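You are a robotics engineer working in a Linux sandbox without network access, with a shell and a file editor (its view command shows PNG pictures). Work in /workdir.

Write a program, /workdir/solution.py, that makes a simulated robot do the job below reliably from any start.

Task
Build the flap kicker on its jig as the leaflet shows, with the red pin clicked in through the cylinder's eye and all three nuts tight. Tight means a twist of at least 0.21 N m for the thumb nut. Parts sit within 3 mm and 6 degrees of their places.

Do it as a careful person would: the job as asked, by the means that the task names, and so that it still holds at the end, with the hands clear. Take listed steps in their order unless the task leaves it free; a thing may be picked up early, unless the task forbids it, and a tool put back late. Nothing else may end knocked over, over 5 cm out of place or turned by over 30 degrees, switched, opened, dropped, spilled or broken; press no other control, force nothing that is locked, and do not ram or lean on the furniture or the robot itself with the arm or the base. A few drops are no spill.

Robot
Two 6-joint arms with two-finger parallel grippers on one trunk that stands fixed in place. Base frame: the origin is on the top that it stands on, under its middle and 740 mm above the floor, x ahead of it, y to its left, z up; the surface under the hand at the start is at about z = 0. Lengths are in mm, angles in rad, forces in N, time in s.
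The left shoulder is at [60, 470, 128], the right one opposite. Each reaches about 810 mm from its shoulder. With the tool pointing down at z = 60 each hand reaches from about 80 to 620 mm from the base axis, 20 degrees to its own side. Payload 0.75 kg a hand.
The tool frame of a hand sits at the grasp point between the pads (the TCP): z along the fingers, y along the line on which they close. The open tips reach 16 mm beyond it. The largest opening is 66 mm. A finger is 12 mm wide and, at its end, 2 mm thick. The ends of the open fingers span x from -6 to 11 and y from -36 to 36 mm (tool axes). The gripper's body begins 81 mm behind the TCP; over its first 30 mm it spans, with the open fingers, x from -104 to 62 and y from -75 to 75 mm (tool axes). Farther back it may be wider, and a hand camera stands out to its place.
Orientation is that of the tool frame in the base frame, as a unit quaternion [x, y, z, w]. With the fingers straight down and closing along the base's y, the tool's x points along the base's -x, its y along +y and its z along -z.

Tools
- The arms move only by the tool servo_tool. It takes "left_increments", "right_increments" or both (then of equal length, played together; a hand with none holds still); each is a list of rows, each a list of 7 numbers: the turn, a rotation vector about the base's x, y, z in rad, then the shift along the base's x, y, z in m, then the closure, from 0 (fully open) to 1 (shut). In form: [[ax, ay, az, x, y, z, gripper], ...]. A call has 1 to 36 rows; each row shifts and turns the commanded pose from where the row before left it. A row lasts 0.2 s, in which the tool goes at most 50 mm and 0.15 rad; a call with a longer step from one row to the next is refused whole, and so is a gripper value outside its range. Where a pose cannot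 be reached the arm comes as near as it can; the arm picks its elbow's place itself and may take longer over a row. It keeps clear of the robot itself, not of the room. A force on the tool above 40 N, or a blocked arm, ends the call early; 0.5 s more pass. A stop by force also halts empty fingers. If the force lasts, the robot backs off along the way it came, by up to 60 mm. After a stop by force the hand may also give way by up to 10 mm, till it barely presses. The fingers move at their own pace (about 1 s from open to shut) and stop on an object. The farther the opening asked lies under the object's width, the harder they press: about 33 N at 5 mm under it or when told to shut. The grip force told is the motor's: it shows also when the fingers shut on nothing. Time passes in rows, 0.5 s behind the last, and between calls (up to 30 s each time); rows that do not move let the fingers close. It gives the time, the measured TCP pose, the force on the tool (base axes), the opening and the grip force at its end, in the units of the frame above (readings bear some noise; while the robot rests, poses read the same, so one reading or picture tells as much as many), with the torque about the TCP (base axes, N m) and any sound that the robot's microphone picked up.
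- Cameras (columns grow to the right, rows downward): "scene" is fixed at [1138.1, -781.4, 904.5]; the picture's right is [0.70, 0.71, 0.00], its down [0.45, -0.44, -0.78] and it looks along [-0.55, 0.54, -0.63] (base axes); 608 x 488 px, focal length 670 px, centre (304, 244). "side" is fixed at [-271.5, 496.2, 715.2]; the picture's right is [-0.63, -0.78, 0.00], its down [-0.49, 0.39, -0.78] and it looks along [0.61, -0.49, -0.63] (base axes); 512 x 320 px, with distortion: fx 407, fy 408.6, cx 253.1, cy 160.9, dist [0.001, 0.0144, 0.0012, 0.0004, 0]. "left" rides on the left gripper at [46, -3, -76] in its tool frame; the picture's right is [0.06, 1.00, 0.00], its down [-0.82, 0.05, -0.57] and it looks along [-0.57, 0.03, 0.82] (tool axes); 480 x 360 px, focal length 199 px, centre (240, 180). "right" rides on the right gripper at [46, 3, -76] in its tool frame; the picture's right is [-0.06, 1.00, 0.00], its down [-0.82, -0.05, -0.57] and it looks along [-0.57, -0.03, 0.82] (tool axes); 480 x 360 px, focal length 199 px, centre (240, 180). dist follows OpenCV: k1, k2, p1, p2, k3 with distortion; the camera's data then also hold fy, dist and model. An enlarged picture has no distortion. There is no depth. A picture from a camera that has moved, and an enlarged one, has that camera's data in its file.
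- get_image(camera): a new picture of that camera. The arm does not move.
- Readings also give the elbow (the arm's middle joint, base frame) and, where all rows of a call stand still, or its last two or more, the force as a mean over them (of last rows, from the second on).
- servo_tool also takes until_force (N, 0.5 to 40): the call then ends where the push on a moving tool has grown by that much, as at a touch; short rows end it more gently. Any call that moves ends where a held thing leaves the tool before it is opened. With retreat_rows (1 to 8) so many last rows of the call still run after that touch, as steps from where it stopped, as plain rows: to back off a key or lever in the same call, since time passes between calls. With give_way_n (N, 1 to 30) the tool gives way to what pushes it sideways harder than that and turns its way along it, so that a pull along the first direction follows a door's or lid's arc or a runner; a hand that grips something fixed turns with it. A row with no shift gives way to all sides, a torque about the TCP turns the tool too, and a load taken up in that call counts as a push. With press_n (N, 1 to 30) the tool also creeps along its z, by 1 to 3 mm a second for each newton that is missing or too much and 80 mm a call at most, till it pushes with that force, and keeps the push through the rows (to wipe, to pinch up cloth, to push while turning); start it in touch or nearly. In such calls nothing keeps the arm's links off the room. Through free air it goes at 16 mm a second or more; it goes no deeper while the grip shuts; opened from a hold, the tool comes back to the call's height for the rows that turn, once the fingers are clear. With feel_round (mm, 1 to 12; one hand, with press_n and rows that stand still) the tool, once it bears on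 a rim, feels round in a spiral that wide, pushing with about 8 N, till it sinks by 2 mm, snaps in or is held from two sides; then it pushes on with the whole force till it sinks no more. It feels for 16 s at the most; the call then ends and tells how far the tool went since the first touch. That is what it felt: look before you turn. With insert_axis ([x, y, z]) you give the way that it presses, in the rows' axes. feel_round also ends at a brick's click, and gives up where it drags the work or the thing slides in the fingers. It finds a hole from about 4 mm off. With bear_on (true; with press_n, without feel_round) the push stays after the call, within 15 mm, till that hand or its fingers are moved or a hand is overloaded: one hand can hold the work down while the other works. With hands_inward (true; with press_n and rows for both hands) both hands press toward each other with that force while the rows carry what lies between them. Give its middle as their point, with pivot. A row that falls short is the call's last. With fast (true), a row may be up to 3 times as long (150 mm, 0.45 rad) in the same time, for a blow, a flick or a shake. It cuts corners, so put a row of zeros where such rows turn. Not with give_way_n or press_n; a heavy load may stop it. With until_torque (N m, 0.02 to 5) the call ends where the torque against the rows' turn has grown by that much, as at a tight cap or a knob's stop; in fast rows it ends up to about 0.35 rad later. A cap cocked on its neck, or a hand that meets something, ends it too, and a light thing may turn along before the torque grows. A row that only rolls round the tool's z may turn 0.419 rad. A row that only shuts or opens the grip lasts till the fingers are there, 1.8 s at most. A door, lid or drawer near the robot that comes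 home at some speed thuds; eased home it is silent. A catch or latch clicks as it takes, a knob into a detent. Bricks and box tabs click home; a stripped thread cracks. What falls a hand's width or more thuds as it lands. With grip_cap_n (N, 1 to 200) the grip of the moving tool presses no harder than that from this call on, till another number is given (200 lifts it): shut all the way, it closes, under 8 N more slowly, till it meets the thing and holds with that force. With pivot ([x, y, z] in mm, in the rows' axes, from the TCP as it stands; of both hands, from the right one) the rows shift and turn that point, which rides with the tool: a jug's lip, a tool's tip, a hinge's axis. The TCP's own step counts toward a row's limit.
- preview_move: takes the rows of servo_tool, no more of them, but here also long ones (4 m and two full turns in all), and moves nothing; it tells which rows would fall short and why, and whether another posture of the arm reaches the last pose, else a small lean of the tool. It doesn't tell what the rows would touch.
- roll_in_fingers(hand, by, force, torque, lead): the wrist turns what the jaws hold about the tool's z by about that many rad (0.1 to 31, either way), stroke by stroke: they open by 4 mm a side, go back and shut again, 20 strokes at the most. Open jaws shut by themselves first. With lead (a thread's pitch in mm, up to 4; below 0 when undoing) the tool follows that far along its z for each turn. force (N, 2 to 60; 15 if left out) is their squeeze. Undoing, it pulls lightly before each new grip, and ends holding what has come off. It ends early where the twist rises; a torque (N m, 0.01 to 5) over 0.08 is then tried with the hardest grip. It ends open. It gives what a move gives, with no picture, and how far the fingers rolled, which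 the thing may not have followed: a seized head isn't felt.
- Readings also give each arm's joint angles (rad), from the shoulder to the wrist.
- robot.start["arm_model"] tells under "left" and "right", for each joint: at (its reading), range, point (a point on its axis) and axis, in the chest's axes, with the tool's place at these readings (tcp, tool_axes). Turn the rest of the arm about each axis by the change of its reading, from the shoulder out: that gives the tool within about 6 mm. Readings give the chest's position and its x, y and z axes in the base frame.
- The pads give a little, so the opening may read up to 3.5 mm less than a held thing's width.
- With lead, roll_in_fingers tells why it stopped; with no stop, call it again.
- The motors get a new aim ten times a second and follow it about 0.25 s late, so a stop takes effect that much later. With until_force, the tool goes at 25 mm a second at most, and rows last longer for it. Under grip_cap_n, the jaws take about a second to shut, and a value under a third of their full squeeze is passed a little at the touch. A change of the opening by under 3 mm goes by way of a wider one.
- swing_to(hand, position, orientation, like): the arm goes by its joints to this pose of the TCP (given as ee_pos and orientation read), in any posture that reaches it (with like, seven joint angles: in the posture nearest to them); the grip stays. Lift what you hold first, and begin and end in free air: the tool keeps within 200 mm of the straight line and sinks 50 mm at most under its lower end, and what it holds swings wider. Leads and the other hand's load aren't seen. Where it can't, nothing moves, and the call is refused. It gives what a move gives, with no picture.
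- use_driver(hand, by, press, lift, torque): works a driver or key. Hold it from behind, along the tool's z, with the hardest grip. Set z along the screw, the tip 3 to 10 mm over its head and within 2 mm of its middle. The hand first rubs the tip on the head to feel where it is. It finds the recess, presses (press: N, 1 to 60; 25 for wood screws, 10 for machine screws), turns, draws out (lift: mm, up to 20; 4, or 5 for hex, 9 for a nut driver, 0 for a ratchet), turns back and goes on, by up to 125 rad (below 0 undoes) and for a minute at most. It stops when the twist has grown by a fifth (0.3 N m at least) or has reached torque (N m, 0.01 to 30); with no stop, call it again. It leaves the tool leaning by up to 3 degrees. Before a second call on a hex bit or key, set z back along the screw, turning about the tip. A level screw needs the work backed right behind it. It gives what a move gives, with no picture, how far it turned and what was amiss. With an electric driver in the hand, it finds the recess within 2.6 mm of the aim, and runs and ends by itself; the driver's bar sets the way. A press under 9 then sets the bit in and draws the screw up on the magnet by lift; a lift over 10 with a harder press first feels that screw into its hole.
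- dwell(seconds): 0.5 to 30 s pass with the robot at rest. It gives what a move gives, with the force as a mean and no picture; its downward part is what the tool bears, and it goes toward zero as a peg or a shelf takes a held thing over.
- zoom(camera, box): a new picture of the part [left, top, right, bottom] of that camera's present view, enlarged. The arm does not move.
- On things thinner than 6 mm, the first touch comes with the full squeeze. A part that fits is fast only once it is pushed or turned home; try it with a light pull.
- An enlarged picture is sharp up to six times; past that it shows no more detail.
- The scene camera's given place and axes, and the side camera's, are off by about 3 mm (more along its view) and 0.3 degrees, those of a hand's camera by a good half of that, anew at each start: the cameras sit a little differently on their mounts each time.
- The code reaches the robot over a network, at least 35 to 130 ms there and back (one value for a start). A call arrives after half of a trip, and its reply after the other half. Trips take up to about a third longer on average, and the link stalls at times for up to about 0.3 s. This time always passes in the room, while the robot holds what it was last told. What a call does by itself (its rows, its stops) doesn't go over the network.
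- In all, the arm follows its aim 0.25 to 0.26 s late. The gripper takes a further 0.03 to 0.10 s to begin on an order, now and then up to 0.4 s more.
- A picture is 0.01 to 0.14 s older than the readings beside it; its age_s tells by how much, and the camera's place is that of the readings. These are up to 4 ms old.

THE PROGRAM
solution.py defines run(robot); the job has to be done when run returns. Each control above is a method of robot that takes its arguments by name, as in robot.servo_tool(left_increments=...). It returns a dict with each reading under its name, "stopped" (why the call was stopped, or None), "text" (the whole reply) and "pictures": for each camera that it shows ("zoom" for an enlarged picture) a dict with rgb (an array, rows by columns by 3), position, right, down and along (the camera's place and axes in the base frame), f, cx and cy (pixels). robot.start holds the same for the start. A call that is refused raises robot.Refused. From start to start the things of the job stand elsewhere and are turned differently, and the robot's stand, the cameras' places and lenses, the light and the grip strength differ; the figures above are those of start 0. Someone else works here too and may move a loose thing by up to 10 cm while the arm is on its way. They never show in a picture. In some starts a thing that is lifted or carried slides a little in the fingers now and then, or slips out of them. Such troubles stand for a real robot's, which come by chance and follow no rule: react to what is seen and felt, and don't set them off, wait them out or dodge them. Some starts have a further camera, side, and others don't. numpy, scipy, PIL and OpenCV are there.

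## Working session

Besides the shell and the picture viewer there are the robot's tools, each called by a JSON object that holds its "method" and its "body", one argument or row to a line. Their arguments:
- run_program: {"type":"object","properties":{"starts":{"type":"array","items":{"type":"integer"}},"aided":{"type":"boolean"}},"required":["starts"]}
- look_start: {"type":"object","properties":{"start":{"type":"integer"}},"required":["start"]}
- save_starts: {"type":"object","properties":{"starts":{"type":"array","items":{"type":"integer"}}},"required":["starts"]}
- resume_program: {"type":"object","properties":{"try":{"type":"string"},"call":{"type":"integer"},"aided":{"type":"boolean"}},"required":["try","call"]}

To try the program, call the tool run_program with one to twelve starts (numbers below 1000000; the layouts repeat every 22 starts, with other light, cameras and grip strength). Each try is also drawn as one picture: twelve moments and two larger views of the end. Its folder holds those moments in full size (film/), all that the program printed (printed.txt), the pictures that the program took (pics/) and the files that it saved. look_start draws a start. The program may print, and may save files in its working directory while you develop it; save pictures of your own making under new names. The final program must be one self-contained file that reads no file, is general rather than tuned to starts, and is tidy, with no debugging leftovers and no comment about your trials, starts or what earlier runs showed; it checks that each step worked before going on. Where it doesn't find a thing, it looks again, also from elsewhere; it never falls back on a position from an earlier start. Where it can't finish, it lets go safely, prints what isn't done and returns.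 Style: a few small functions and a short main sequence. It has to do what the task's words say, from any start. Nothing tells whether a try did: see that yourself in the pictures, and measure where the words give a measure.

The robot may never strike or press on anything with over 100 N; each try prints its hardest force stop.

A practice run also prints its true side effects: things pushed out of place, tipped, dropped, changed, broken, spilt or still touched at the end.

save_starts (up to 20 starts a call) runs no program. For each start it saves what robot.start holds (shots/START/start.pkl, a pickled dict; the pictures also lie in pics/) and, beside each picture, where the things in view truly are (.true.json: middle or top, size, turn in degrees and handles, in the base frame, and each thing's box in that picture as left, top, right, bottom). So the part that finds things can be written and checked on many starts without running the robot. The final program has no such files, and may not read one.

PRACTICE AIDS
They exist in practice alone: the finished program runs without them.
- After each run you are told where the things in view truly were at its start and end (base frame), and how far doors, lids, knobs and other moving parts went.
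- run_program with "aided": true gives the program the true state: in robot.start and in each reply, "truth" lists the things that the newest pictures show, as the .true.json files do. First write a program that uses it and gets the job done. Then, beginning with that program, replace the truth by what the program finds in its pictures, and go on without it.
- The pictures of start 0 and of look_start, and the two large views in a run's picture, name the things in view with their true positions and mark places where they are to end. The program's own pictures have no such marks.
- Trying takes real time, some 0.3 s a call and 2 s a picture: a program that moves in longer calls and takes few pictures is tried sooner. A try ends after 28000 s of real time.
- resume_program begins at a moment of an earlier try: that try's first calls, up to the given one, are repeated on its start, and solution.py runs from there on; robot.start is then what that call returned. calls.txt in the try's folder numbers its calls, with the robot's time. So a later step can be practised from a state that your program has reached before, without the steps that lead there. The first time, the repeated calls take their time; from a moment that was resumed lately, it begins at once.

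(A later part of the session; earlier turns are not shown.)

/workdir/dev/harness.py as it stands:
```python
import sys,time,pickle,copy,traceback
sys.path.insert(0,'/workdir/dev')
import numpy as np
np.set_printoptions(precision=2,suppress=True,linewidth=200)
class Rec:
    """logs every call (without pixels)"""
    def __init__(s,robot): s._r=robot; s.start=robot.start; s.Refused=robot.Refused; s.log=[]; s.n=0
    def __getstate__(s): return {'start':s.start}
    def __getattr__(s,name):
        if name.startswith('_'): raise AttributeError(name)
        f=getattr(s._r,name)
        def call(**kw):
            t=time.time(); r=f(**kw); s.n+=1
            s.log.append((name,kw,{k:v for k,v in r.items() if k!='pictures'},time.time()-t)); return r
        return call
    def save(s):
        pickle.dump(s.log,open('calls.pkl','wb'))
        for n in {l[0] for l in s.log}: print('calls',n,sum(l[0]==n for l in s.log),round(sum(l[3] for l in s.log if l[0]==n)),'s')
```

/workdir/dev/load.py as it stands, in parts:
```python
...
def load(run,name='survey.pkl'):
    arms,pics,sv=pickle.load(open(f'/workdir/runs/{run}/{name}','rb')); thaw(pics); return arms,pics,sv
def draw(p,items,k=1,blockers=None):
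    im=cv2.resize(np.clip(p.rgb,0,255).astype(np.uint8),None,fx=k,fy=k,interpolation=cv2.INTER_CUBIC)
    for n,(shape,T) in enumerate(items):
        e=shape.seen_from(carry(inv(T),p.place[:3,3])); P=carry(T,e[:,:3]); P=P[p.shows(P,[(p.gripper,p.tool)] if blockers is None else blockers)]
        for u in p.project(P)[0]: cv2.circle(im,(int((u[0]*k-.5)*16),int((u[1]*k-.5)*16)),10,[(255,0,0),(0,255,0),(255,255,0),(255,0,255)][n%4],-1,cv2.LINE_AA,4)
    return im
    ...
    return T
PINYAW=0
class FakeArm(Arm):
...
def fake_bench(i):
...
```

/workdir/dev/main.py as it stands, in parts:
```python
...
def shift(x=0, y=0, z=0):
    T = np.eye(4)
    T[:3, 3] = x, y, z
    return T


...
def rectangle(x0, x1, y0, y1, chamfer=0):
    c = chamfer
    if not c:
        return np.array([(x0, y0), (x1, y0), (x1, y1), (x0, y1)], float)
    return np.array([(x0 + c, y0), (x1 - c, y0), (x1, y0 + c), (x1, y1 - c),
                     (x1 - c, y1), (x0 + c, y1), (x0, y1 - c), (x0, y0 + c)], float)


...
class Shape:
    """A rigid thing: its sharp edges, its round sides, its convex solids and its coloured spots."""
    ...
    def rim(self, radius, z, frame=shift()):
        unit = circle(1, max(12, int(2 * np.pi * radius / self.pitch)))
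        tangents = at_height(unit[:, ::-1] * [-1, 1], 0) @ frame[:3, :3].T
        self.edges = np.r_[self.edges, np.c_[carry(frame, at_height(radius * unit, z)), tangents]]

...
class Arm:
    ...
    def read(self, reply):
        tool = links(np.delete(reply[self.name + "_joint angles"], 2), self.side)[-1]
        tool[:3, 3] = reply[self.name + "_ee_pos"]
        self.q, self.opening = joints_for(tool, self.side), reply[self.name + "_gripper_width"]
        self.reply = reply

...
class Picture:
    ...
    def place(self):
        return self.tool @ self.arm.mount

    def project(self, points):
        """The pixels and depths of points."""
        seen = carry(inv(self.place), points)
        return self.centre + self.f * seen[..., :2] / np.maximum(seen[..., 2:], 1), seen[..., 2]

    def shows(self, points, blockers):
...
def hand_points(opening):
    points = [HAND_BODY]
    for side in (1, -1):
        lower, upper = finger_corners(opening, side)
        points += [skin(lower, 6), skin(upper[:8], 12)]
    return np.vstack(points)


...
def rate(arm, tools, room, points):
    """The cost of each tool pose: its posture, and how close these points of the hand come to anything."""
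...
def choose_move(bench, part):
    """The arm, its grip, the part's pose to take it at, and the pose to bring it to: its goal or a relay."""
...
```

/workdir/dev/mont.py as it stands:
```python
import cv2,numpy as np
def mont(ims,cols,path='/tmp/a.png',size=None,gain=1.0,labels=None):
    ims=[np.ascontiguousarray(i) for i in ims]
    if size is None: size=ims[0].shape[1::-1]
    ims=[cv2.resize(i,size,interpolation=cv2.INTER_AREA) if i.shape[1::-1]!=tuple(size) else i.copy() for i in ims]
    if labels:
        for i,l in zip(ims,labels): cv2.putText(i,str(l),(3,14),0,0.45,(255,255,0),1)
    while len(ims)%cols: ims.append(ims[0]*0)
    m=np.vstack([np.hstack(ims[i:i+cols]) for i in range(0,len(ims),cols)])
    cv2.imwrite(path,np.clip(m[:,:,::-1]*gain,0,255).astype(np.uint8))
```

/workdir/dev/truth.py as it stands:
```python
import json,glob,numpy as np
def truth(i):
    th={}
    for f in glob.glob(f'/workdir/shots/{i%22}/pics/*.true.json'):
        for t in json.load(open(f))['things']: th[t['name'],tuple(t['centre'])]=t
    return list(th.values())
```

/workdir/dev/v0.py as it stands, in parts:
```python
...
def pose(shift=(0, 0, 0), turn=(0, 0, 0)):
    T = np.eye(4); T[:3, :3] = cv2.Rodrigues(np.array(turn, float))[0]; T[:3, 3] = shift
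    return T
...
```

```bash
cd /workdir; sed -i 's/^PINYAW=0/PINYAW=-np.pi\/2/' dev/load.py
cat > dev/t_plan.py <<'E'
exec(open('/workdir/dev/load.py').read())
def tilt(T): return np.arccos(np.clip(-T[2,2],-1,1))*57.3
for i in map(int,sys.argv[1:]):
    b=fake_bench(i); s=f'{i}: '; t0=time.time()
    for p in b.parts:
        s+=p.kind.name.split()[-1][:3]+' '
        for k in range(4):
            try: arm,grip,pose,place,final=choose_move(b,p)
            except Trouble as e: s+='FAIL '; p.pose=p.goal; break
            room=b.room(p); H=hand_points(p.kind.opening); c=rate(arm,np.array([pose@grip,place@grip]),room,H)
            s+=f'{arm.name[0].upper()}{tilt(pose@grip):.0f}'+(f'>{tilt(place@grip):.0f}' if abs(tilt(place@grip)-tilt(pose@grip))>1 else '')+f'({c[0]:.0f},{c[1]:.0f})'
            for a in b.arms: a.parked=a is not arm
            p.pose=place
            if final: break
        s+=' '
    print(s,round(time.time()-t0),'s',flush=True)
E
OMP_NUM_THREADS=1 python3 dev/t_plan.py 0 1 2 3 4 5 6 7 8 9 & OMP_NUM_THREADS=1 python3 dev/t_plan.py 10 11 12 13 14 15 16 17 18 19; wait
```

```text
10: bus R35(1,3) sle L5(1,1) sle R0(0,1) rol R5(1,2) fin R0(0,2) cyl R8(0,1) pla FAIL  pin L38>45(0,7) nut L0(0,2) nut L20(1,0)L0(0,2) nut L15(0,0)R0(0,2)  9 s
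0: bus R10(0,1) sle R5(1,1) sle R0(0,1) rol R0(0,2) fin R0(0,2) cyl R0(0,1) pla L0(1,1) pin L28>55(0,7) nut L20(0,0)L0(0,2) nut L0(0,0)R0(0,2) nut L0(0,0)R0(0,2)  11 s
11: bus R35(1,3) sle R25(1,2) sle R0(0,1) rol R0(0,2) fin R10(2,3) cyl L8(1,1) pla L0(1,1) pin R28>55(2,7) nut L0(7,2) nut L0(0,2) nut L0(0,0)R0(0,2)  8 s
1: bus R0(0,1) sle R5(0,1) sle R5(0,1) rol R5(1,2) fin R0(0,2) cyl R0(0,0) pla L10(2,1) pin L38>45(0,7) nut L25(1,0)L0(0,2) nut R0(1,2) nut L5(0,0)R0(0,2)  9 s
12: bus R35(1,3) sle R25(0,2) sle R0(0,1) rol R0(0,2) fin L0(0,3) cyl R8(0,1) pla L0(1,1) pin L38>45(1,7) nut L0(0,2) nut L0(0,2) nut L0(0,0)R0(0,2)  7 s
2: bus R10(1,1) sle R0(0,1) sle R5(2,1) rol R5(1,2) fin R0(0,2) cyl R0(0,1) pla L0(1,1) pin L23>60(3,7) nut L0(3,2) nut L0(0,0)R0(0,2) nut L5(0,0)R0(0,2)  8 s
3: bus L0(0,1) sle L0(0,1) sle R0(0,1) rol R5(0,2) fin L0(0,3) cyl R13(0,1) pla L0(2,1) pin L38>45(0,7) nut L0(0,2) nut L0(1,2) nut L10(0,0)R0(0,2)  7 s
13: bus R10(0,1) sle R5(0,1) sle R0(2,1) rol R5(0,2) fin FAIL  cyl R0(3,0) pla L0(1,1) pin R23>60(1,7) nut L15(1,0)L0(0,2) nut L0(0,0)R0(0,2) nut L5(1,0)R0(0,2)  12 s
14: bus R10(0,1) sle R0(0,1) sle R0(0,1) rol R0(0,2) fin R20(1,3) cyl R0(1,1) pla L0(1,1) pin L38>45(1,7) nut L0(0,2) nut L0(0,0)R0(0,2) nut L0(0,0)R0(0,2)  9 s
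4: bus L5(0,1) sle R0(0,1) sle R0(1,1) rol R0(0,2) fin R5(0,2) cyl R0(1,1) pla L0(1,1) pin L2(1,0)L28>55(1,7) nut L0(0,2) nut L15(3,0)R0(0,2) nut L0(0,0)R0(0,2)  11 s
15: bus R10(0,1) sle R0(1,1) sle R5(1,1) rol R0(0,2) fin R0(1,2) cyl R0(0,1) pla L0(1,1) pin L38>45(1,7) nut L0(0,2) nut L5(0,0)R0(0,2) nut R0(1,2)  7 s
5: bus R0(0,1) sle R5(1,1) sle R5(0,1) rol R0(0,2) fin R0(1,2) cyl R0(0,0) pla L10(3,1) pin L38>45(1,7) nut L0(0,2) nut R0(0,2) nut L10(1,0)R0(0,2)  8 s
16: bus R0(0,1) sle R0(1,1) sle R0(0,1) rol R5(0,2) fin R0(0,2) cyl R0(0,1) pla L10(2,1) pin L38>45(1,7) nut L0(1,2) nut L0(0,0)R0(0,2) nut L5(0,0)R0(0,2)  9 s
6: bus L0(1,1) sle L0(0,1) sle R0(0,1) rol R5(0,2) fin R0(1,2) cyl R13(0,1) pla L30(7,0)R5(1,1) pin L38>45(0,7) nut L0(0,2) nut L0(1,2) nut L0(0,0)R0(0,2)  9 s
7: bus R10(1,1) sle R0(0,1) sle R0(0,1) rol R0(1,2) fin R0(0,2) cyl R0(0,0) pla L0(1,1) pin L33>50(1,7) nut L0(1,2) nut L5(1,0)R0(0,2) nut L0(0,0)R0(0,2)  8 s
17: bus R10(0,1) sle R0(1,1) sle R5(0,1) rol R0(0,2) fin R5(0,2) cyl R0(0,1) pla L5(2,1) pin L38>45(1,7) nut L20(1,0)L0(0,2) nut R0(0,2) nut L0(0,0)R0(0,2)  9 s
8: bus R10(1,1) sle R5(1,1) sle R0(0,1) rol R10(0,2) fin R0(0,2) cyl R0(0,0) pla L5(7,1) pin L33>50(1,7) nut L0(0,2) nut L5(1,0)R0(0,2) nut L10(0,0)R0(0,2)  8 s
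18: bus R0(0,1) sle R0(0,1) sle R0(0,1) rol R0(0,2) fin R5(0,2) cyl R0(0,0) pla R15(3,1) pin L38>45(2,7) nut L0(0,0)R0(0,2) nut L0(0,0)R0(0,2) nut L0(0,0)R0(0,2)  11 s
9: bus L5(0,1) sle R15(0,2) sle R0(0,1) rol R5(0,2) fin R0(0,2) cyl R0(0,0) pla L0(1,1) pin L33>50(0,7) nut L0(0,2) nut L0(0,0)R0(0,2) nut L0(0,0)R0(0,2)  7 s
19: bus R35(1,3) sle R25(0,2) sle R0(0,1) rol R0(0,2) fin R0(1,2) cyl R8(0,1) pla L0(1,1) pin L33>50(2,7) nut L0(0,2) nut L5(1,0)L0(0,2) nut L0(0,0)R0(0,2)  9 s
```

```bash
cd /workdir; cat > dev/t_bolt.py <<'E'
exec(open('/workdir/dev/load.py').read())
arms,pics,sv=load('012_start6')
S=Shape(1); 
for x,y in rectangle(-10,160,-155,155):
    S.rim(7,12,shift(x,y)); S.rim(4,19,shift(x,y))
ims=[]
for p in pics:
    for x,y in rectangle(-10,160,-155,155):
        P=np.array([[x,y,15.]])
        if p.shows(P,[(p.gripper,p.tool)])[0]:
            u,d=p.project(P); sc=p.f/d[0]
            ang=np.arccos((p.place[2,3]-15)/norm(p.place[:3,3]-P[0]))*57.3
            if sc>1.5 and 20<u[0,0]<460 and 20<u[0,1]<340:
                im=draw(p,[(S,shift())],6); c=(u[0]*6).astype(int); raw=draw(p,[],6)
                ims.append((ang,np.vstack([raw[c[1]-110:c[1]+110,c[0]-110:c[0]+110],im[c[1]-110:c[1]+110,c[0]-110:c[0]+110]])))
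ims.sort(key=lambda a:-a[0]); print([round(a) for a,_ in ims[:6]])
cv2.imwrite('/tmp/m.png',np.hstack([i for _,i in ims[:6]])[...,::-1])
E
OMP_NUM_THREADS=1 python3 dev/t_bolt.py
```

```text
[33, 24, 19]
```

View /tmp/m.png

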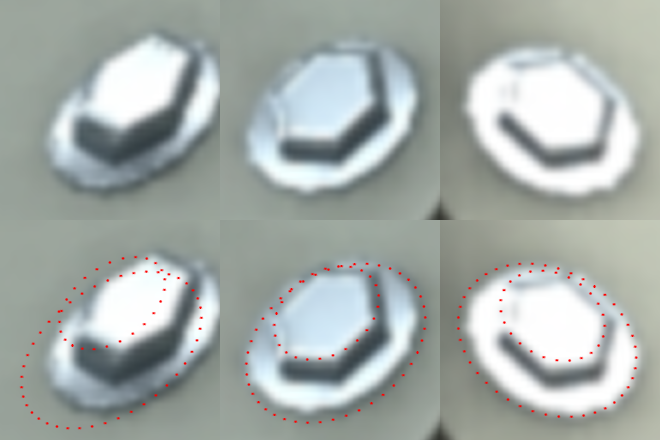

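```bash
cd /workdir; ls src dev; wc -l src/*.py; cat dev/build.sh; cat dev/harness.py
```

```text
dev:
__pycache__
ba.py
ba_init.py
ba_out.pkl
ba_pts.py
ba_run.py
build.sh
cal0.pkl
calib_d.py
geo.py
harness.py
jigs.pkl
jigsearch_g.py
kin.py
leaflet_mosaic.png
lib0.py
load.py
main.py
meas.py
meas2.py
meas3.py
mont.py
t_bolt.py
t_det.py
t_det2.py
t_mos.py
t_plan.py
t_play.py
t_play2.py
t_play3.py
t_survey.py
truth.py
v0.py

src:
10_geometry.py
20_shapes.py
30_arm.py
40_vision.py
50_plan.py
60_calib.py
65_parts.py
70_world.py
75_grips.py
  143 src/10_geometry.py
  186 src/20_shapes.py
  159 src/30_arm.py
  207 src/40_vision.py
  121 src/50_plan.py
   73 src/60_calib.py
   60 src/65_parts.py
   84 src/70_world.py
   60 src/75_grips.py
 1093 total
#!/bin/bash
cd /workdir; cat src/*.py > dev/main.py
import sys,time,pickle,copy,traceback
sys.path.insert(0,'/workdir/dev')
import numpy as np
np.set_printoptions(precision=2,suppress=True,linewidth=200)
class Rec:
    """logs every call (without pixels)"""
    def __init__(s,robot): s._r=robot; s.start=robot.start; s.Refused=robot.Refused; s.log=[]; s.n=0
    def __getstate__(s): return {'start':s.start}
    def __getattr__(s,name):
        if name.startswith('_'): raise AttributeError(name)
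        f=getattr(s._r,name)
        def call(**kw):
            t=time.time(); r=f(**kw); s.n+=1
            s.log.append((name,kw,{k:v for k,v in r.items() if k!='pictures'},time.time()-t)); return r
        return call
    def save(s):
        pickle.dump(s.log,open('calls.pkl','wb'))
        for n in {l[0] for l in s.log}: print('calls',n,sum(l[0]==n for l in s.log),round(sum(l[3] for l in s.log if l[0]==n)),'s')
```

```bash
cd /workdir; cat src/00*.py src/10_*.py src/20_*.py src/30_*.py
```

```text
"""Builds the flap kicker on its jig with two arms and their hand cameras.

Lengths are in mm, angles in rad. Poses are 4 x 4 matrices in the jig's frame: its origin lies on
the table under the knee of the lower plate, x points away from the robot and z up.
"""
import itertools

import cv2
import numpy as np
from numpy.linalg import inv, norm
from scipy.optimize import least_squares
from scipy.spatial import ConvexHull
from scipy.spatial.transform import Rotation

X, Y, Z = range(3)
DEGREE = np.pi / 180


class Trouble(Exception):
    """A step has not worked."""


# ---------------------------------------------------------------- geometry

def shift(x=0, y=0, z=0):
    T = np.eye(4)
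    T[:3, 3] = x, y, z
    return T


def turn(axis, angle):
    """A turn about one axis, or a stack of them for an array of angles."""
    T = np.tile(np.eye(4), np.shape(angle) + (1, 1))
    i, j = (axis + 1) % 3, (axis + 2) % 3
    T[..., i, i] = T[..., j, j] = np.cos(angle)
    T[..., j, i], T[..., i, j] = np.sin(angle), -np.sin(angle)
    return T


def to_vector(T):
    return np.r_[Rotation.from_matrix(T[:3, :3]).as_rotvec(), T[:3, 3]]


def to_pose(vector):
    T = shift(*vector[3:])
    T[:3, :3] = Rotation.from_rotvec(vector[:3]).as_matrix()
    return T


def carry(T, points):
    """The points moved by a pose, or by each of a stack of poses."""
    moved = np.atleast_2d(points) @ np.swapaxes(T[..., :3, :3], -1, -2) + T[..., None, :3, 3]
    return moved[..., 0, :] if np.ndim(points) == 1 else moved


def circle(radius, count=16):
    angles = (np.arange(count) + 0.5) * 2 * np.pi / count
    return radius * np.c_[np.cos(angles), np.sin(angles)]


def rectangle(x0, x1, y0, y1, chamfer=0):
    c = chamfer
    if not c:
        return np.array([(x0, y0), (x1, y0), (x1, y1), (x0, y1)], float)
    return np.array([(x0 + c, y0), (x1 - c, y0), (x1, y0 + c), (x1, y1 - c),
                     (x1 - c, y1), (x0 + c, y1), (x0, y1 - c), (x0, y0 + c)], float)


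def at_height(xy, z):
    return np.c_[xy, np.full(len(xy), z)]


def segment(a, b, pitch):
    """Points along a line, each followed by the line's direction."""
    a, b = np.array(a, float), np.array(b, float)
    count = max(2, int(norm(b - a) / pitch))
    share = (np.arange(count)[:, None] + 0.5) / count
    return np.c_[a + share * (b - a), np.tile((b - a) / norm(b - a), (count, 1))]


class Shape:
    """A rigid thing: its sharp edges, its round sides, its convex solids and its coloured spots."""

    def __init__(self, pitch=1.5):
        self.pitch, self.edges, self.spots = pitch, np.zeros((0, 6)), np.zeros((0, 3))
        self.barrels, self.solids, self.planes, self.colours = [], [], [], []

    def line(self, a, b):
        self.edges = np.r_[self.edges, segment(a, b, self.pitch)]

    def outline(self, corners, z, frame=shift()):
        corners = carry(frame, at_height(corners, z))
        for a, b in zip(corners, np.roll(corners, -1, 0)):
            self.line(a, b)

    def rim(self, radius, z, frame=shift()):
        unit = circle(1, max(12, int(2 * np.pi * radius / self.pitch)))
        tangents = at_height(unit[:, ::-1] * [-1, 1], 0) @ frame[:3, :3].T
        self.edges = np.r_[self.edges, np.c_[carry(frame, at_height(radius * unit, z)), tangents]]

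    def hull(self, points):
        self.solids.append(np.array(points, float))
        self.planes.append(np.unique(ConvexHull(points).equations.round(6), axis=0))

    def prism(self, corners, z0, z1, frame=shift()):
        self.hull(carry(frame, np.r_[at_height(corners, z0), at_height(corners, z1)]))

    def barrel(self, radius, z0, z1, frame=shift()):
        self.barrels.append((radius, z0, z1, frame))
        self.prism(circle(radius), z0, z1, frame)

    def paint(self, colour, xy, z, frame=shift()):
        self.spots = np.r_[self.spots, carry(frame, at_height(xy, z))]
        self.colours += [colour] * len(xy)

    def contains(self, points, margin):
        return np.any([(points @ planes[:, :3].T + planes[:, 3]).max(1) < margin for planes in self.planes], 0)

    def hides(self, points, eye, margin=-0.4):
        """Which of the points the solids hide from the eye."""
        hidden = np.zeros(len(points), bool)
        for planes in self.planes:
            gap = points @ planes[:, :3].T + planes[:, 3] - margin
            slope = (eye - points) @ planes[:, :3].T + 1e-9
            enters = np.where(slope < 0, -gap / slope, 0).max(1)
            hidden |= enters < np.where(slope > 0, -gap / slope, 1).min(1)
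        return hidden

    def seen_from(self, eye):
        """The edges and outlines that show from the eye."""
        edges = [self.edges]
        for radius, z0, z1, frame in self.barrels:
            x, y, _ = carry(inv(frame), eye)
            spread = np.arccos(radius / max(radius, np.hypot(x, y)))
            for side in turn(Z, np.arctan2(y, x) + np.array([spread, -spread])):
                edges.append(segment(*carry(frame @ side, [(radius, 0, z0), (radius, 0, z1)]), self.pitch))
        edges = np.vstack(edges)
        return edges[~self.hides(edges[:, :3], eye)]

    def corners(self):
        return np.vstack(self.solids)


# ---------------------------------------------------------------- the things of the job

LEFT_LEG = [(28, 0), (82, 138), (76, 150), (50, 150), (36, 138), (-28, 0)]
RIGHT_LEG = [(-28, 0), (26, -138), (40, -150), (66, -150), (72, -138), (28, 0)]
BIG_HOLE, PIN_HOLE, POST = shift(52, 122), shift(12.7, 30.1), shift(147.7, -40.5)
STUDS = [shift(32.3, 76.1), shift(10, -28), shift(45.3, -126)]
DOWELS = [shift(23, -63.9), shift(31.5, -87.9)]
RAM_AXIS = PIN_HOLE @ turn(Z, np.arctan2(*(POST - PIN_HOLE)[[Y, X], 3]))
LOWER_TOP, UPPER_TOP, STUD_TOP = 30, 64, 79.2


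def add_plate(shape, z):
    for height in (z, z + 8):
        shape.outline(LEFT_LEG + RIGHT_LEG[1:-1], height)
    for leg in (LEFT_LEG, RIGHT_LEG):
        shape.prism(leg, z, z + 8)
    along = np.linspace(-135, 135, 28)
    for across in (-14, 14):
        shape.paint("blue", np.c_[across + abs(along) * np.where(along > 0, 0.43, 0.355), along], z + 8)
    shape.pitch = 2
    shape.rim(10.5, z + 8, BIG_HOLE)
    shape.rim(4.5, z + 8, PIN_HOLE)


def jig_shape():
    shape = Shape(4)
    base = rectangle(-25, 175, -170, 170, 12)
    shape.outline(base, 12)
    shape.prism(base, 0, 12)
    add_plate(shape, LOWER_TOP - 8)
    pegs = [(stud, 4, STUD_TOP) for stud in STUDS] + [(dowel, 3, 45.7) for dowel in DOWELS] + [(POST, 4, 52)]
    for frame, radius, top in pegs:
        shape.barrel(radius, 12, top - 1, frame)
        shape.rim(radius - 1, top, frame)
    shape.barrel(6, LOWER_TOP, 55, STUDS[2])
    for x, y in rectangle(-10, 160, -155, 155):
        shape.prism(circle(7), 12, 19, shift(x, y))
    shape.prism(rectangle(59, 73, -15, 15), 12, 29, RAM_AXIS)
    shape.prism(rectangle(116, 132, -13, 13), 12, 29, RAM_AXIS)
    for side in (1, -1):
        shape.prism(rectangle(59, 73, 15 * side, 21 * side), 12, 38, RAM_AXIS)
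    return shape


def plate_shape():
    shape = Shape(4)
    add_plate(shape, 0)
    for stud in STUDS:
        shape.rim(4.5, 8, stud)
    return shape


def tube_shape(radius, bore, height, colour):
    shape = Shape()
    shape.barrel(radius, 0.6, height - 0.6)
    shape.rim(radius - 0.55, height)
    shape.rim(bore + 0.35, height - 0.3)
    shape.rim(radius, 0.6)
    shape.paint(colour, circle((radius + bore) / 2), height)
    return shape


def bush_shape():
    shape = Shape()
    shape.barrel(17, 7, 33)
    shape.barrel(10, 0, 38.4)
    for radius, z in ((17, 7), (17, 33), (10, 38.4), (8.6, 40), (5.9, 40)):
        shape.rim(radius, z)
    shape.paint("gold", circle(14), 33)
    return shape


def nut_shape():
    shape = Shape()
    shape.prism(circle(13), 5, 17)
    shape.prism(circle(14.7), 5, 15.5)
    shape.prism(circle(8), 0, 5)
    shape.rim(12.85, 17)
    shape.rim(4.6, 16.7)
    shape.paint("grey", circle(9), 17)
    return shape


def finger_shape():
    """The origin lies between the two holes; the blade points along -y."""
    shape = Shape()
    block = rectangle(-21.7, 21.7, -8.76, 8.76, 2.9)
    blade = np.array([(-3.87, -8.76), (-3.87, -39.1), (-8.65, -50.9), (-19.5, -60.1),
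                      (-15.75, -65.5), (-2, -55.5), (3.87, -39.3), (3.87, -8.76)])
    shape.outline(block, 25)
    shape.prism(block, 0, 25)
    for a, b in zip(blade, blade[1:]):
        shape.line([*a, 25], [*b, 25])
    for k in range(3):
        shape.prism(blade[[k, k + 1, 6 - k, 7 - k]], 0, 25)
    for x in (-12.7, 12.7):
        shape.rim(3.6, 25, shift(x))
    shape.paint("grey", np.c_[np.zeros(8), np.linspace(4, -36, 8)], 25)
    return shape


def cylinder_shape():
    """The origin lies under the rod's eye; the rear eye lies along +x."""
    shape = Shape(2)
    for eye in (shift(), shift(152.5)):
        shape.barrel(11, 8, 20, eye)
        shape.rim(11, 20, eye)
        shape.rim(5, 19.6, eye)
    for block in (shift(64), shift(129)):
        shape.prism(rectangle(-8, 8, -14, 14), 0, 28, block)
        shape.outline(rectangle(-7.8, 7.8, -13.7, 13.7), 27.5, block)
        shape.barrel(5, 28, 34.5, block)
        shape.rim(4.9, 34.5, block)
        shape.paint("blue", circle(2, 8), 35, block)
        shape.paint("dark", rectangle(-4, 4, -10, 10), 28, block)
    lengthwise = shift(z=14) @ turn(Y, np.pi / 2)
    shape.barrel(13, 72, 121, lengthwise)
    shape.barrel(4, 20, 56, lengthwise)
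    return shape


def pin_shape():
    """The origin lies under the head; the shaft points along -z."""
    shape = Shape()
    shape.barrel(9, 0.5, 15)
    shape.rim(8.7, 0)
    shape.rim(8.4, 15.8)
    shape.barrel(4, -39, 0)
    shape.rim(2.2, -45.8)
    shape.prism(circle(2.2), -46, -39)
    for z in (4, 8, 12):
        shape.paint("red", circle(9), z)
    shape.paint("red", circle(5), 16)
    return shape


def block_shape():
    shape = Shape(2)
    top = rectangle(-24.5, 24.5, -24.5, 24.5, 4)
    shape.outline(top, 34)
    shape.rim(4.7, 34)
    shape.prism(top, 0, 34)
    shape.paint("gold", circle(18), 34)
    return shape


def rest_shape():
    """The plywood rest, in the frame of the plate that lies on it."""
    shape = Shape()
    shape.prism(rectangle(-21, 81, -97, 97), -18, -9)
    for side in (1, -1):
        shape.prism(rectangle(-21, 81, 82 * side, 97 * side), -18, 0)
    return shape


def leaflet_shape():
    """The origin lies in the middle of the board's foot."""
    shape = Shape(3)
    shape.line((0, -210, 0), (0, 210, 0))
    for y in (-210, 210):
        shape.line((0, y, 0), (15, y, 30))
    shape.hull([(x, y, z) for x, z in ((1, 0), (195, 0), (140, 268), (133, 268)) for y in (-225, 225)])
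    return shape


def robot_shape():
    """The mast and the feet of the arms, in the robot's frame."""
    shape = Shape()
    shape.prism(circle(52), 0, 80)
    shape.prism(circle(28), 0, 900)
    for side in (1, -1):
        foot = shift(SHOULDER[X], side * SHOULDER[Y])
        shape.prism(circle(108), 0, 25, foot)
        shape.prism(circle(70), 0, 150, foot)
        shape.prism(rectangle(-210, -60, -55, 55), 0, 70, foot)
    return shape


def unseen_shape():
    """Room left for what has not been seen yet: low parts anywhere, the leaflet behind the jig."""
    shape = Shape()
    shape.prism(rectangle(-400, 700, -900, 900), 0, 90)
    shape.prism(rectangle(260, 700, -900, 900), 0, 270)
    return shape


# ---------------------------------------------------------------- arms

SHOULDER, UPPER_ARM, FOREARM, WRIST = (60, 470, 127.9), (59.55, 0, 300), 300, 199.7
LOWEST = np.array([-2.4, -1.2, 0.55, -1.9, 0.3, -2.95])
HIGHEST = np.array([2.4, 1.18, 2.75, 1.9, 2.12, 2.95])
FRICTION = np.array([4.2, 10, 5, 1.5, 1, 5.5]) / 1000  # how far each joint trails its motor's aim
FULL_OPENING = 66
DOWN = turn(Y, np.pi)
PAD = np.array([3, 0, 11])  # the middle of the fingertips' pads, in the tool's frame


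def links(q, side):
    """The frames of the elbow, the wrist and the tool at these joint angles."""
    q = np.moveaxis(q, -1, 0)
    shoulder = shift(*np.multiply(SHOULDER, (1, side, 1))) @ turn(Z, -side * q[0]) @ turn(Y, q[1])
    elbow = shoulder @ shift(*UPPER_ARM) @ turn(Y, q[2])
    wrist = elbow @ shift(z=FOREARM) @ turn(Z, -side * q[3]) @ turn(Y, q[4])
    return elbow, wrist, wrist @ shift(z=WRIST) @ turn(Z, -side * q[5])


def joints_for(T, side):
    """The joint angles for tool poses. Out of reach, the elbow is stretched past its limit."""
    x, y, z = np.moveaxis(T[..., :3, 3] - WRIST * T[..., :3, 2] - np.multiply(SHOULDER, (1, side, 1)), -1, 0)
    upper, crook = norm(UPPER_ARM), np.arctan2(UPPER_ARM[X], UPPER_ARM[Z])
    bend = np.arccos(np.clip((x * x + y * y + z * z - upper ** 2 - FOREARM ** 2) / (2 * upper * FOREARM), -1, 0.98))
    waist = np.arctan2(y, x)
    rise = np.arctan2(np.hypot(x, y), z) - np.arctan2(FOREARM * np.sin(bend), upper + FOREARM * np.cos(bend))
    M = turn(Y, -rise - bend) @ turn(Z, -waist) @ T
    return np.stack([-side * waist, rise - crook, bend + crook, -side * np.arctan2(M[..., 1, 2], M[..., 0, 2]),
                     np.arccos(np.clip(M[..., 2, 2], -1, 1)), -side * np.arctan2(M[..., 2, 1], -M[..., 2, 0])], -1)


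def finger_corners(opening, side):
    """The lower and the upper solid of one gripper finger, in the tool's frame."""
    tip = at_height(rectangle(-1.65, 8.4, 0.3, 1.6), 16.4)
    middle = at_height(rectangle(-18, 18, 4.6, 21), -28)
    root = at_height(rectangle(-28, 26, 6, 36), -48)
    top = at_height(rectangle(-28, 26, 6, 40), -80)
    place = lambda *rings: (np.vstack(rings) + (0, opening / 2, 0)) * (1, side, 1)
    return place(tip, middle), place(middle, root, top)


def gripper_shape(opening):
    """The fingers, with the edges that the hand's own camera sees against the table."""
    shape = Shape(1.5)
    for side in (1, -1):
        for solid in finger_corners(opening, side):
            shape.hull(solid)
        a, b, c, d, e = (np.array([(8.37, 0.3, 16.39), (-1.65, 0.3, 16.39), (-17.75, 4.69, -30),
                                   (8.37, 1.62, 16.39), (16.6, 19.85, -25)]) + (0, opening / 2, 0)) * (1, side, 1)
        for line in ((a, b), (b, c), (d, e)):
            shape.line(*line)
    return shape


class Arm:
    """One arm: what it has learned about its own errors, where it is, and how it moves.

    A motor's aim is the wanted angle, plus a bias for the sag, plus the friction in the joint's heading.
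    """

    def __init__(self, robot, name):
        self.robot, self.name, self.side = robot, name, 1 if name == "left" else -1
        self.base, self.offsets = shift(-250), np.zeros(6)
        self.read(robot.start)
        self.mount = self.first_mount = inv(self.tool()) @ self.base @ camera_place(robot.start["pictures"][name])
        self.closure, self.parked = 0.0, False
        self.reset(self.q)

    def read(self, reply):
        tool = links(np.delete(reply[self.name + "_joint angles"], 2), self.side)[-1]
        tool[:3, 3] = reply[self.name + "_ee_pos"]
        self.q, self.opening = joints_for(tool, self.side), reply[self.name + "_gripper_width"]
        self.reply = reply

    def tool(self, q=None):
        return self.base @ links((self.q if q is None else q) + self.offsets, self.side)[-1]

    def joints(self, tool):
        return joints_for(inv(self.base) @ tool, self.side) - self.offsets

    def reset(self, q):
        """In free air: sets the motors' aim outright, so that it is known again."""
        tool = links(q, self.side)[-1]
        self.read(self.robot.swing_to(hand=self.name, position=tool[:3, 3].tolist(), like=np.insert(q, 2, 0).tolist(),
                                      orientation=Rotation.from_matrix(tool[:3, :3]).as_quat().tolist()))
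        self.aim, self.bias, self.heading, self.wanted = q, q - self.q, np.zeros(6), self.q

    def call(self, control, **options):
        """Uses a control that moves the aim by itself."""
        self.read(control(**options))
        self.aim, self.heading, self.wanted = self.q + self.bias, np.zeros(6), self.q
        return self.reply

    def send(self, aims, **options):
        """Leads the motors' aim through these joint angles."""
        self.parked = False
        for first in range(0, len(aims), 36):
            poses = links(np.vstack([self.aim, aims[first:first + 36]]), self.side)[-1]
            rows = [[*to_vector(b @ inv(a))[:3], *(b - a)[:3, 3] / 1000, self.closure] for a, b in zip(poses, poses[1:])]
            reply = self.robot.servo_tool(**{self.name + "_increments": np.array(rows).tolist()}, **options)
            self.read(reply)
            self.aim = aims[first:first + 36][-1]
            if reply["stopped"] or "out of reach" in reply["text"]:
                self.aim, self.heading, self.wanted = self.q, np.zeros(6), self.q
                raise Trouble(f"the {self.name} arm was stopped: {reply['stopped'] or 'out of reach'}")

    def follow(self, path, learn=0.0):
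        """Passes through joint angles, and takes this share of the miss at the end into the bias."""
        aims, last = [], self.wanted
        for q in path:
            moved = abs(q - last) > 0.002
            self.heading, last = np.where(moved, np.sign(q - last), self.heading), np.where(moved, q, last)
            aims.append(q + self.bias + self.heading * FRICTION)
        self.wanted = path[-1]
        self.send(aims)
        self.bias = self.bias + learn * (self.wanted - self.q)

    def go(self, *vias, learn=1.0):
        """Moves along straight lines in joint space, easing in and out."""
        knots = np.vstack([self.q, *vias])
        dense = np.vstack([np.linspace(a, b, 20) for a, b in zip(knots, knots[1:])])
        tools = self.tool(dense)
        effort = np.maximum(norm(np.diff(tools[:, :3, 3], axis=0), axis=1) / 34,
                            norm(np.diff(tools[:, :3, :3], axis=0), axis=(1, 2)) / 0.16)
        done = np.r_[0, np.cumsum(effort + 1e-9)]
        pace = np.ones(int(done[-1]) + 4)
        pace[:2], pace[-2:] = (0.3, 0.7), (0.5, 0.2)
        self.follow(np.stack([np.interp(np.cumsum(pace) / pace.sum() * done[-1], done, q) for q in dense.T], 1), learn)

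    def glide(self, tool, step=6, learn=0.0):
        """Moves along a straight line to a pose close by, so many mm in each row."""
        start = self.tool(self.wanted)
        way = to_vector(inv(start) @ tool)
        rows = int(max(norm(way[3:]) / step, norm(way[:3]) / 0.04)) + 1
        self.follow([self.joints(start @ to_pose(way * (k + 1) / rows)) for k in range(rows)], learn)

    def miss(self, tool):
        """How far the fingertips are from where this pose has them."""
        return carry(self.tool(), PAD) - carry(tool, PAD)

    def settle(self, tool, within=0.8, tries=4):
        """In free air: comes to a pose close by. Each move lands with some scatter, which is averaged out."""
        self.glide(tool, learn=0.7)
        for _ in range(tries):
            if norm(self.miss(tool) * (1, 1, 0.6)) < within:
                return
            self.follow([self.joints(tool)], learn=0.5)

    def rise(self, height):
        self.go(np.clip(self.joints(shift(z=height) @ self.tool()), LOWEST - 0.1, HIGHEST + 0.05))

    def grip(self, opening, move=True):
        """Sets the fingers' opening, now or along with the next move."""
        self.closure = float(np.clip(1 - opening / FULL_OPENING, 0, 1))
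        if move:
            self.send([self.aim] * 2)

cat: 'src/00*.py': No such file or directory
```

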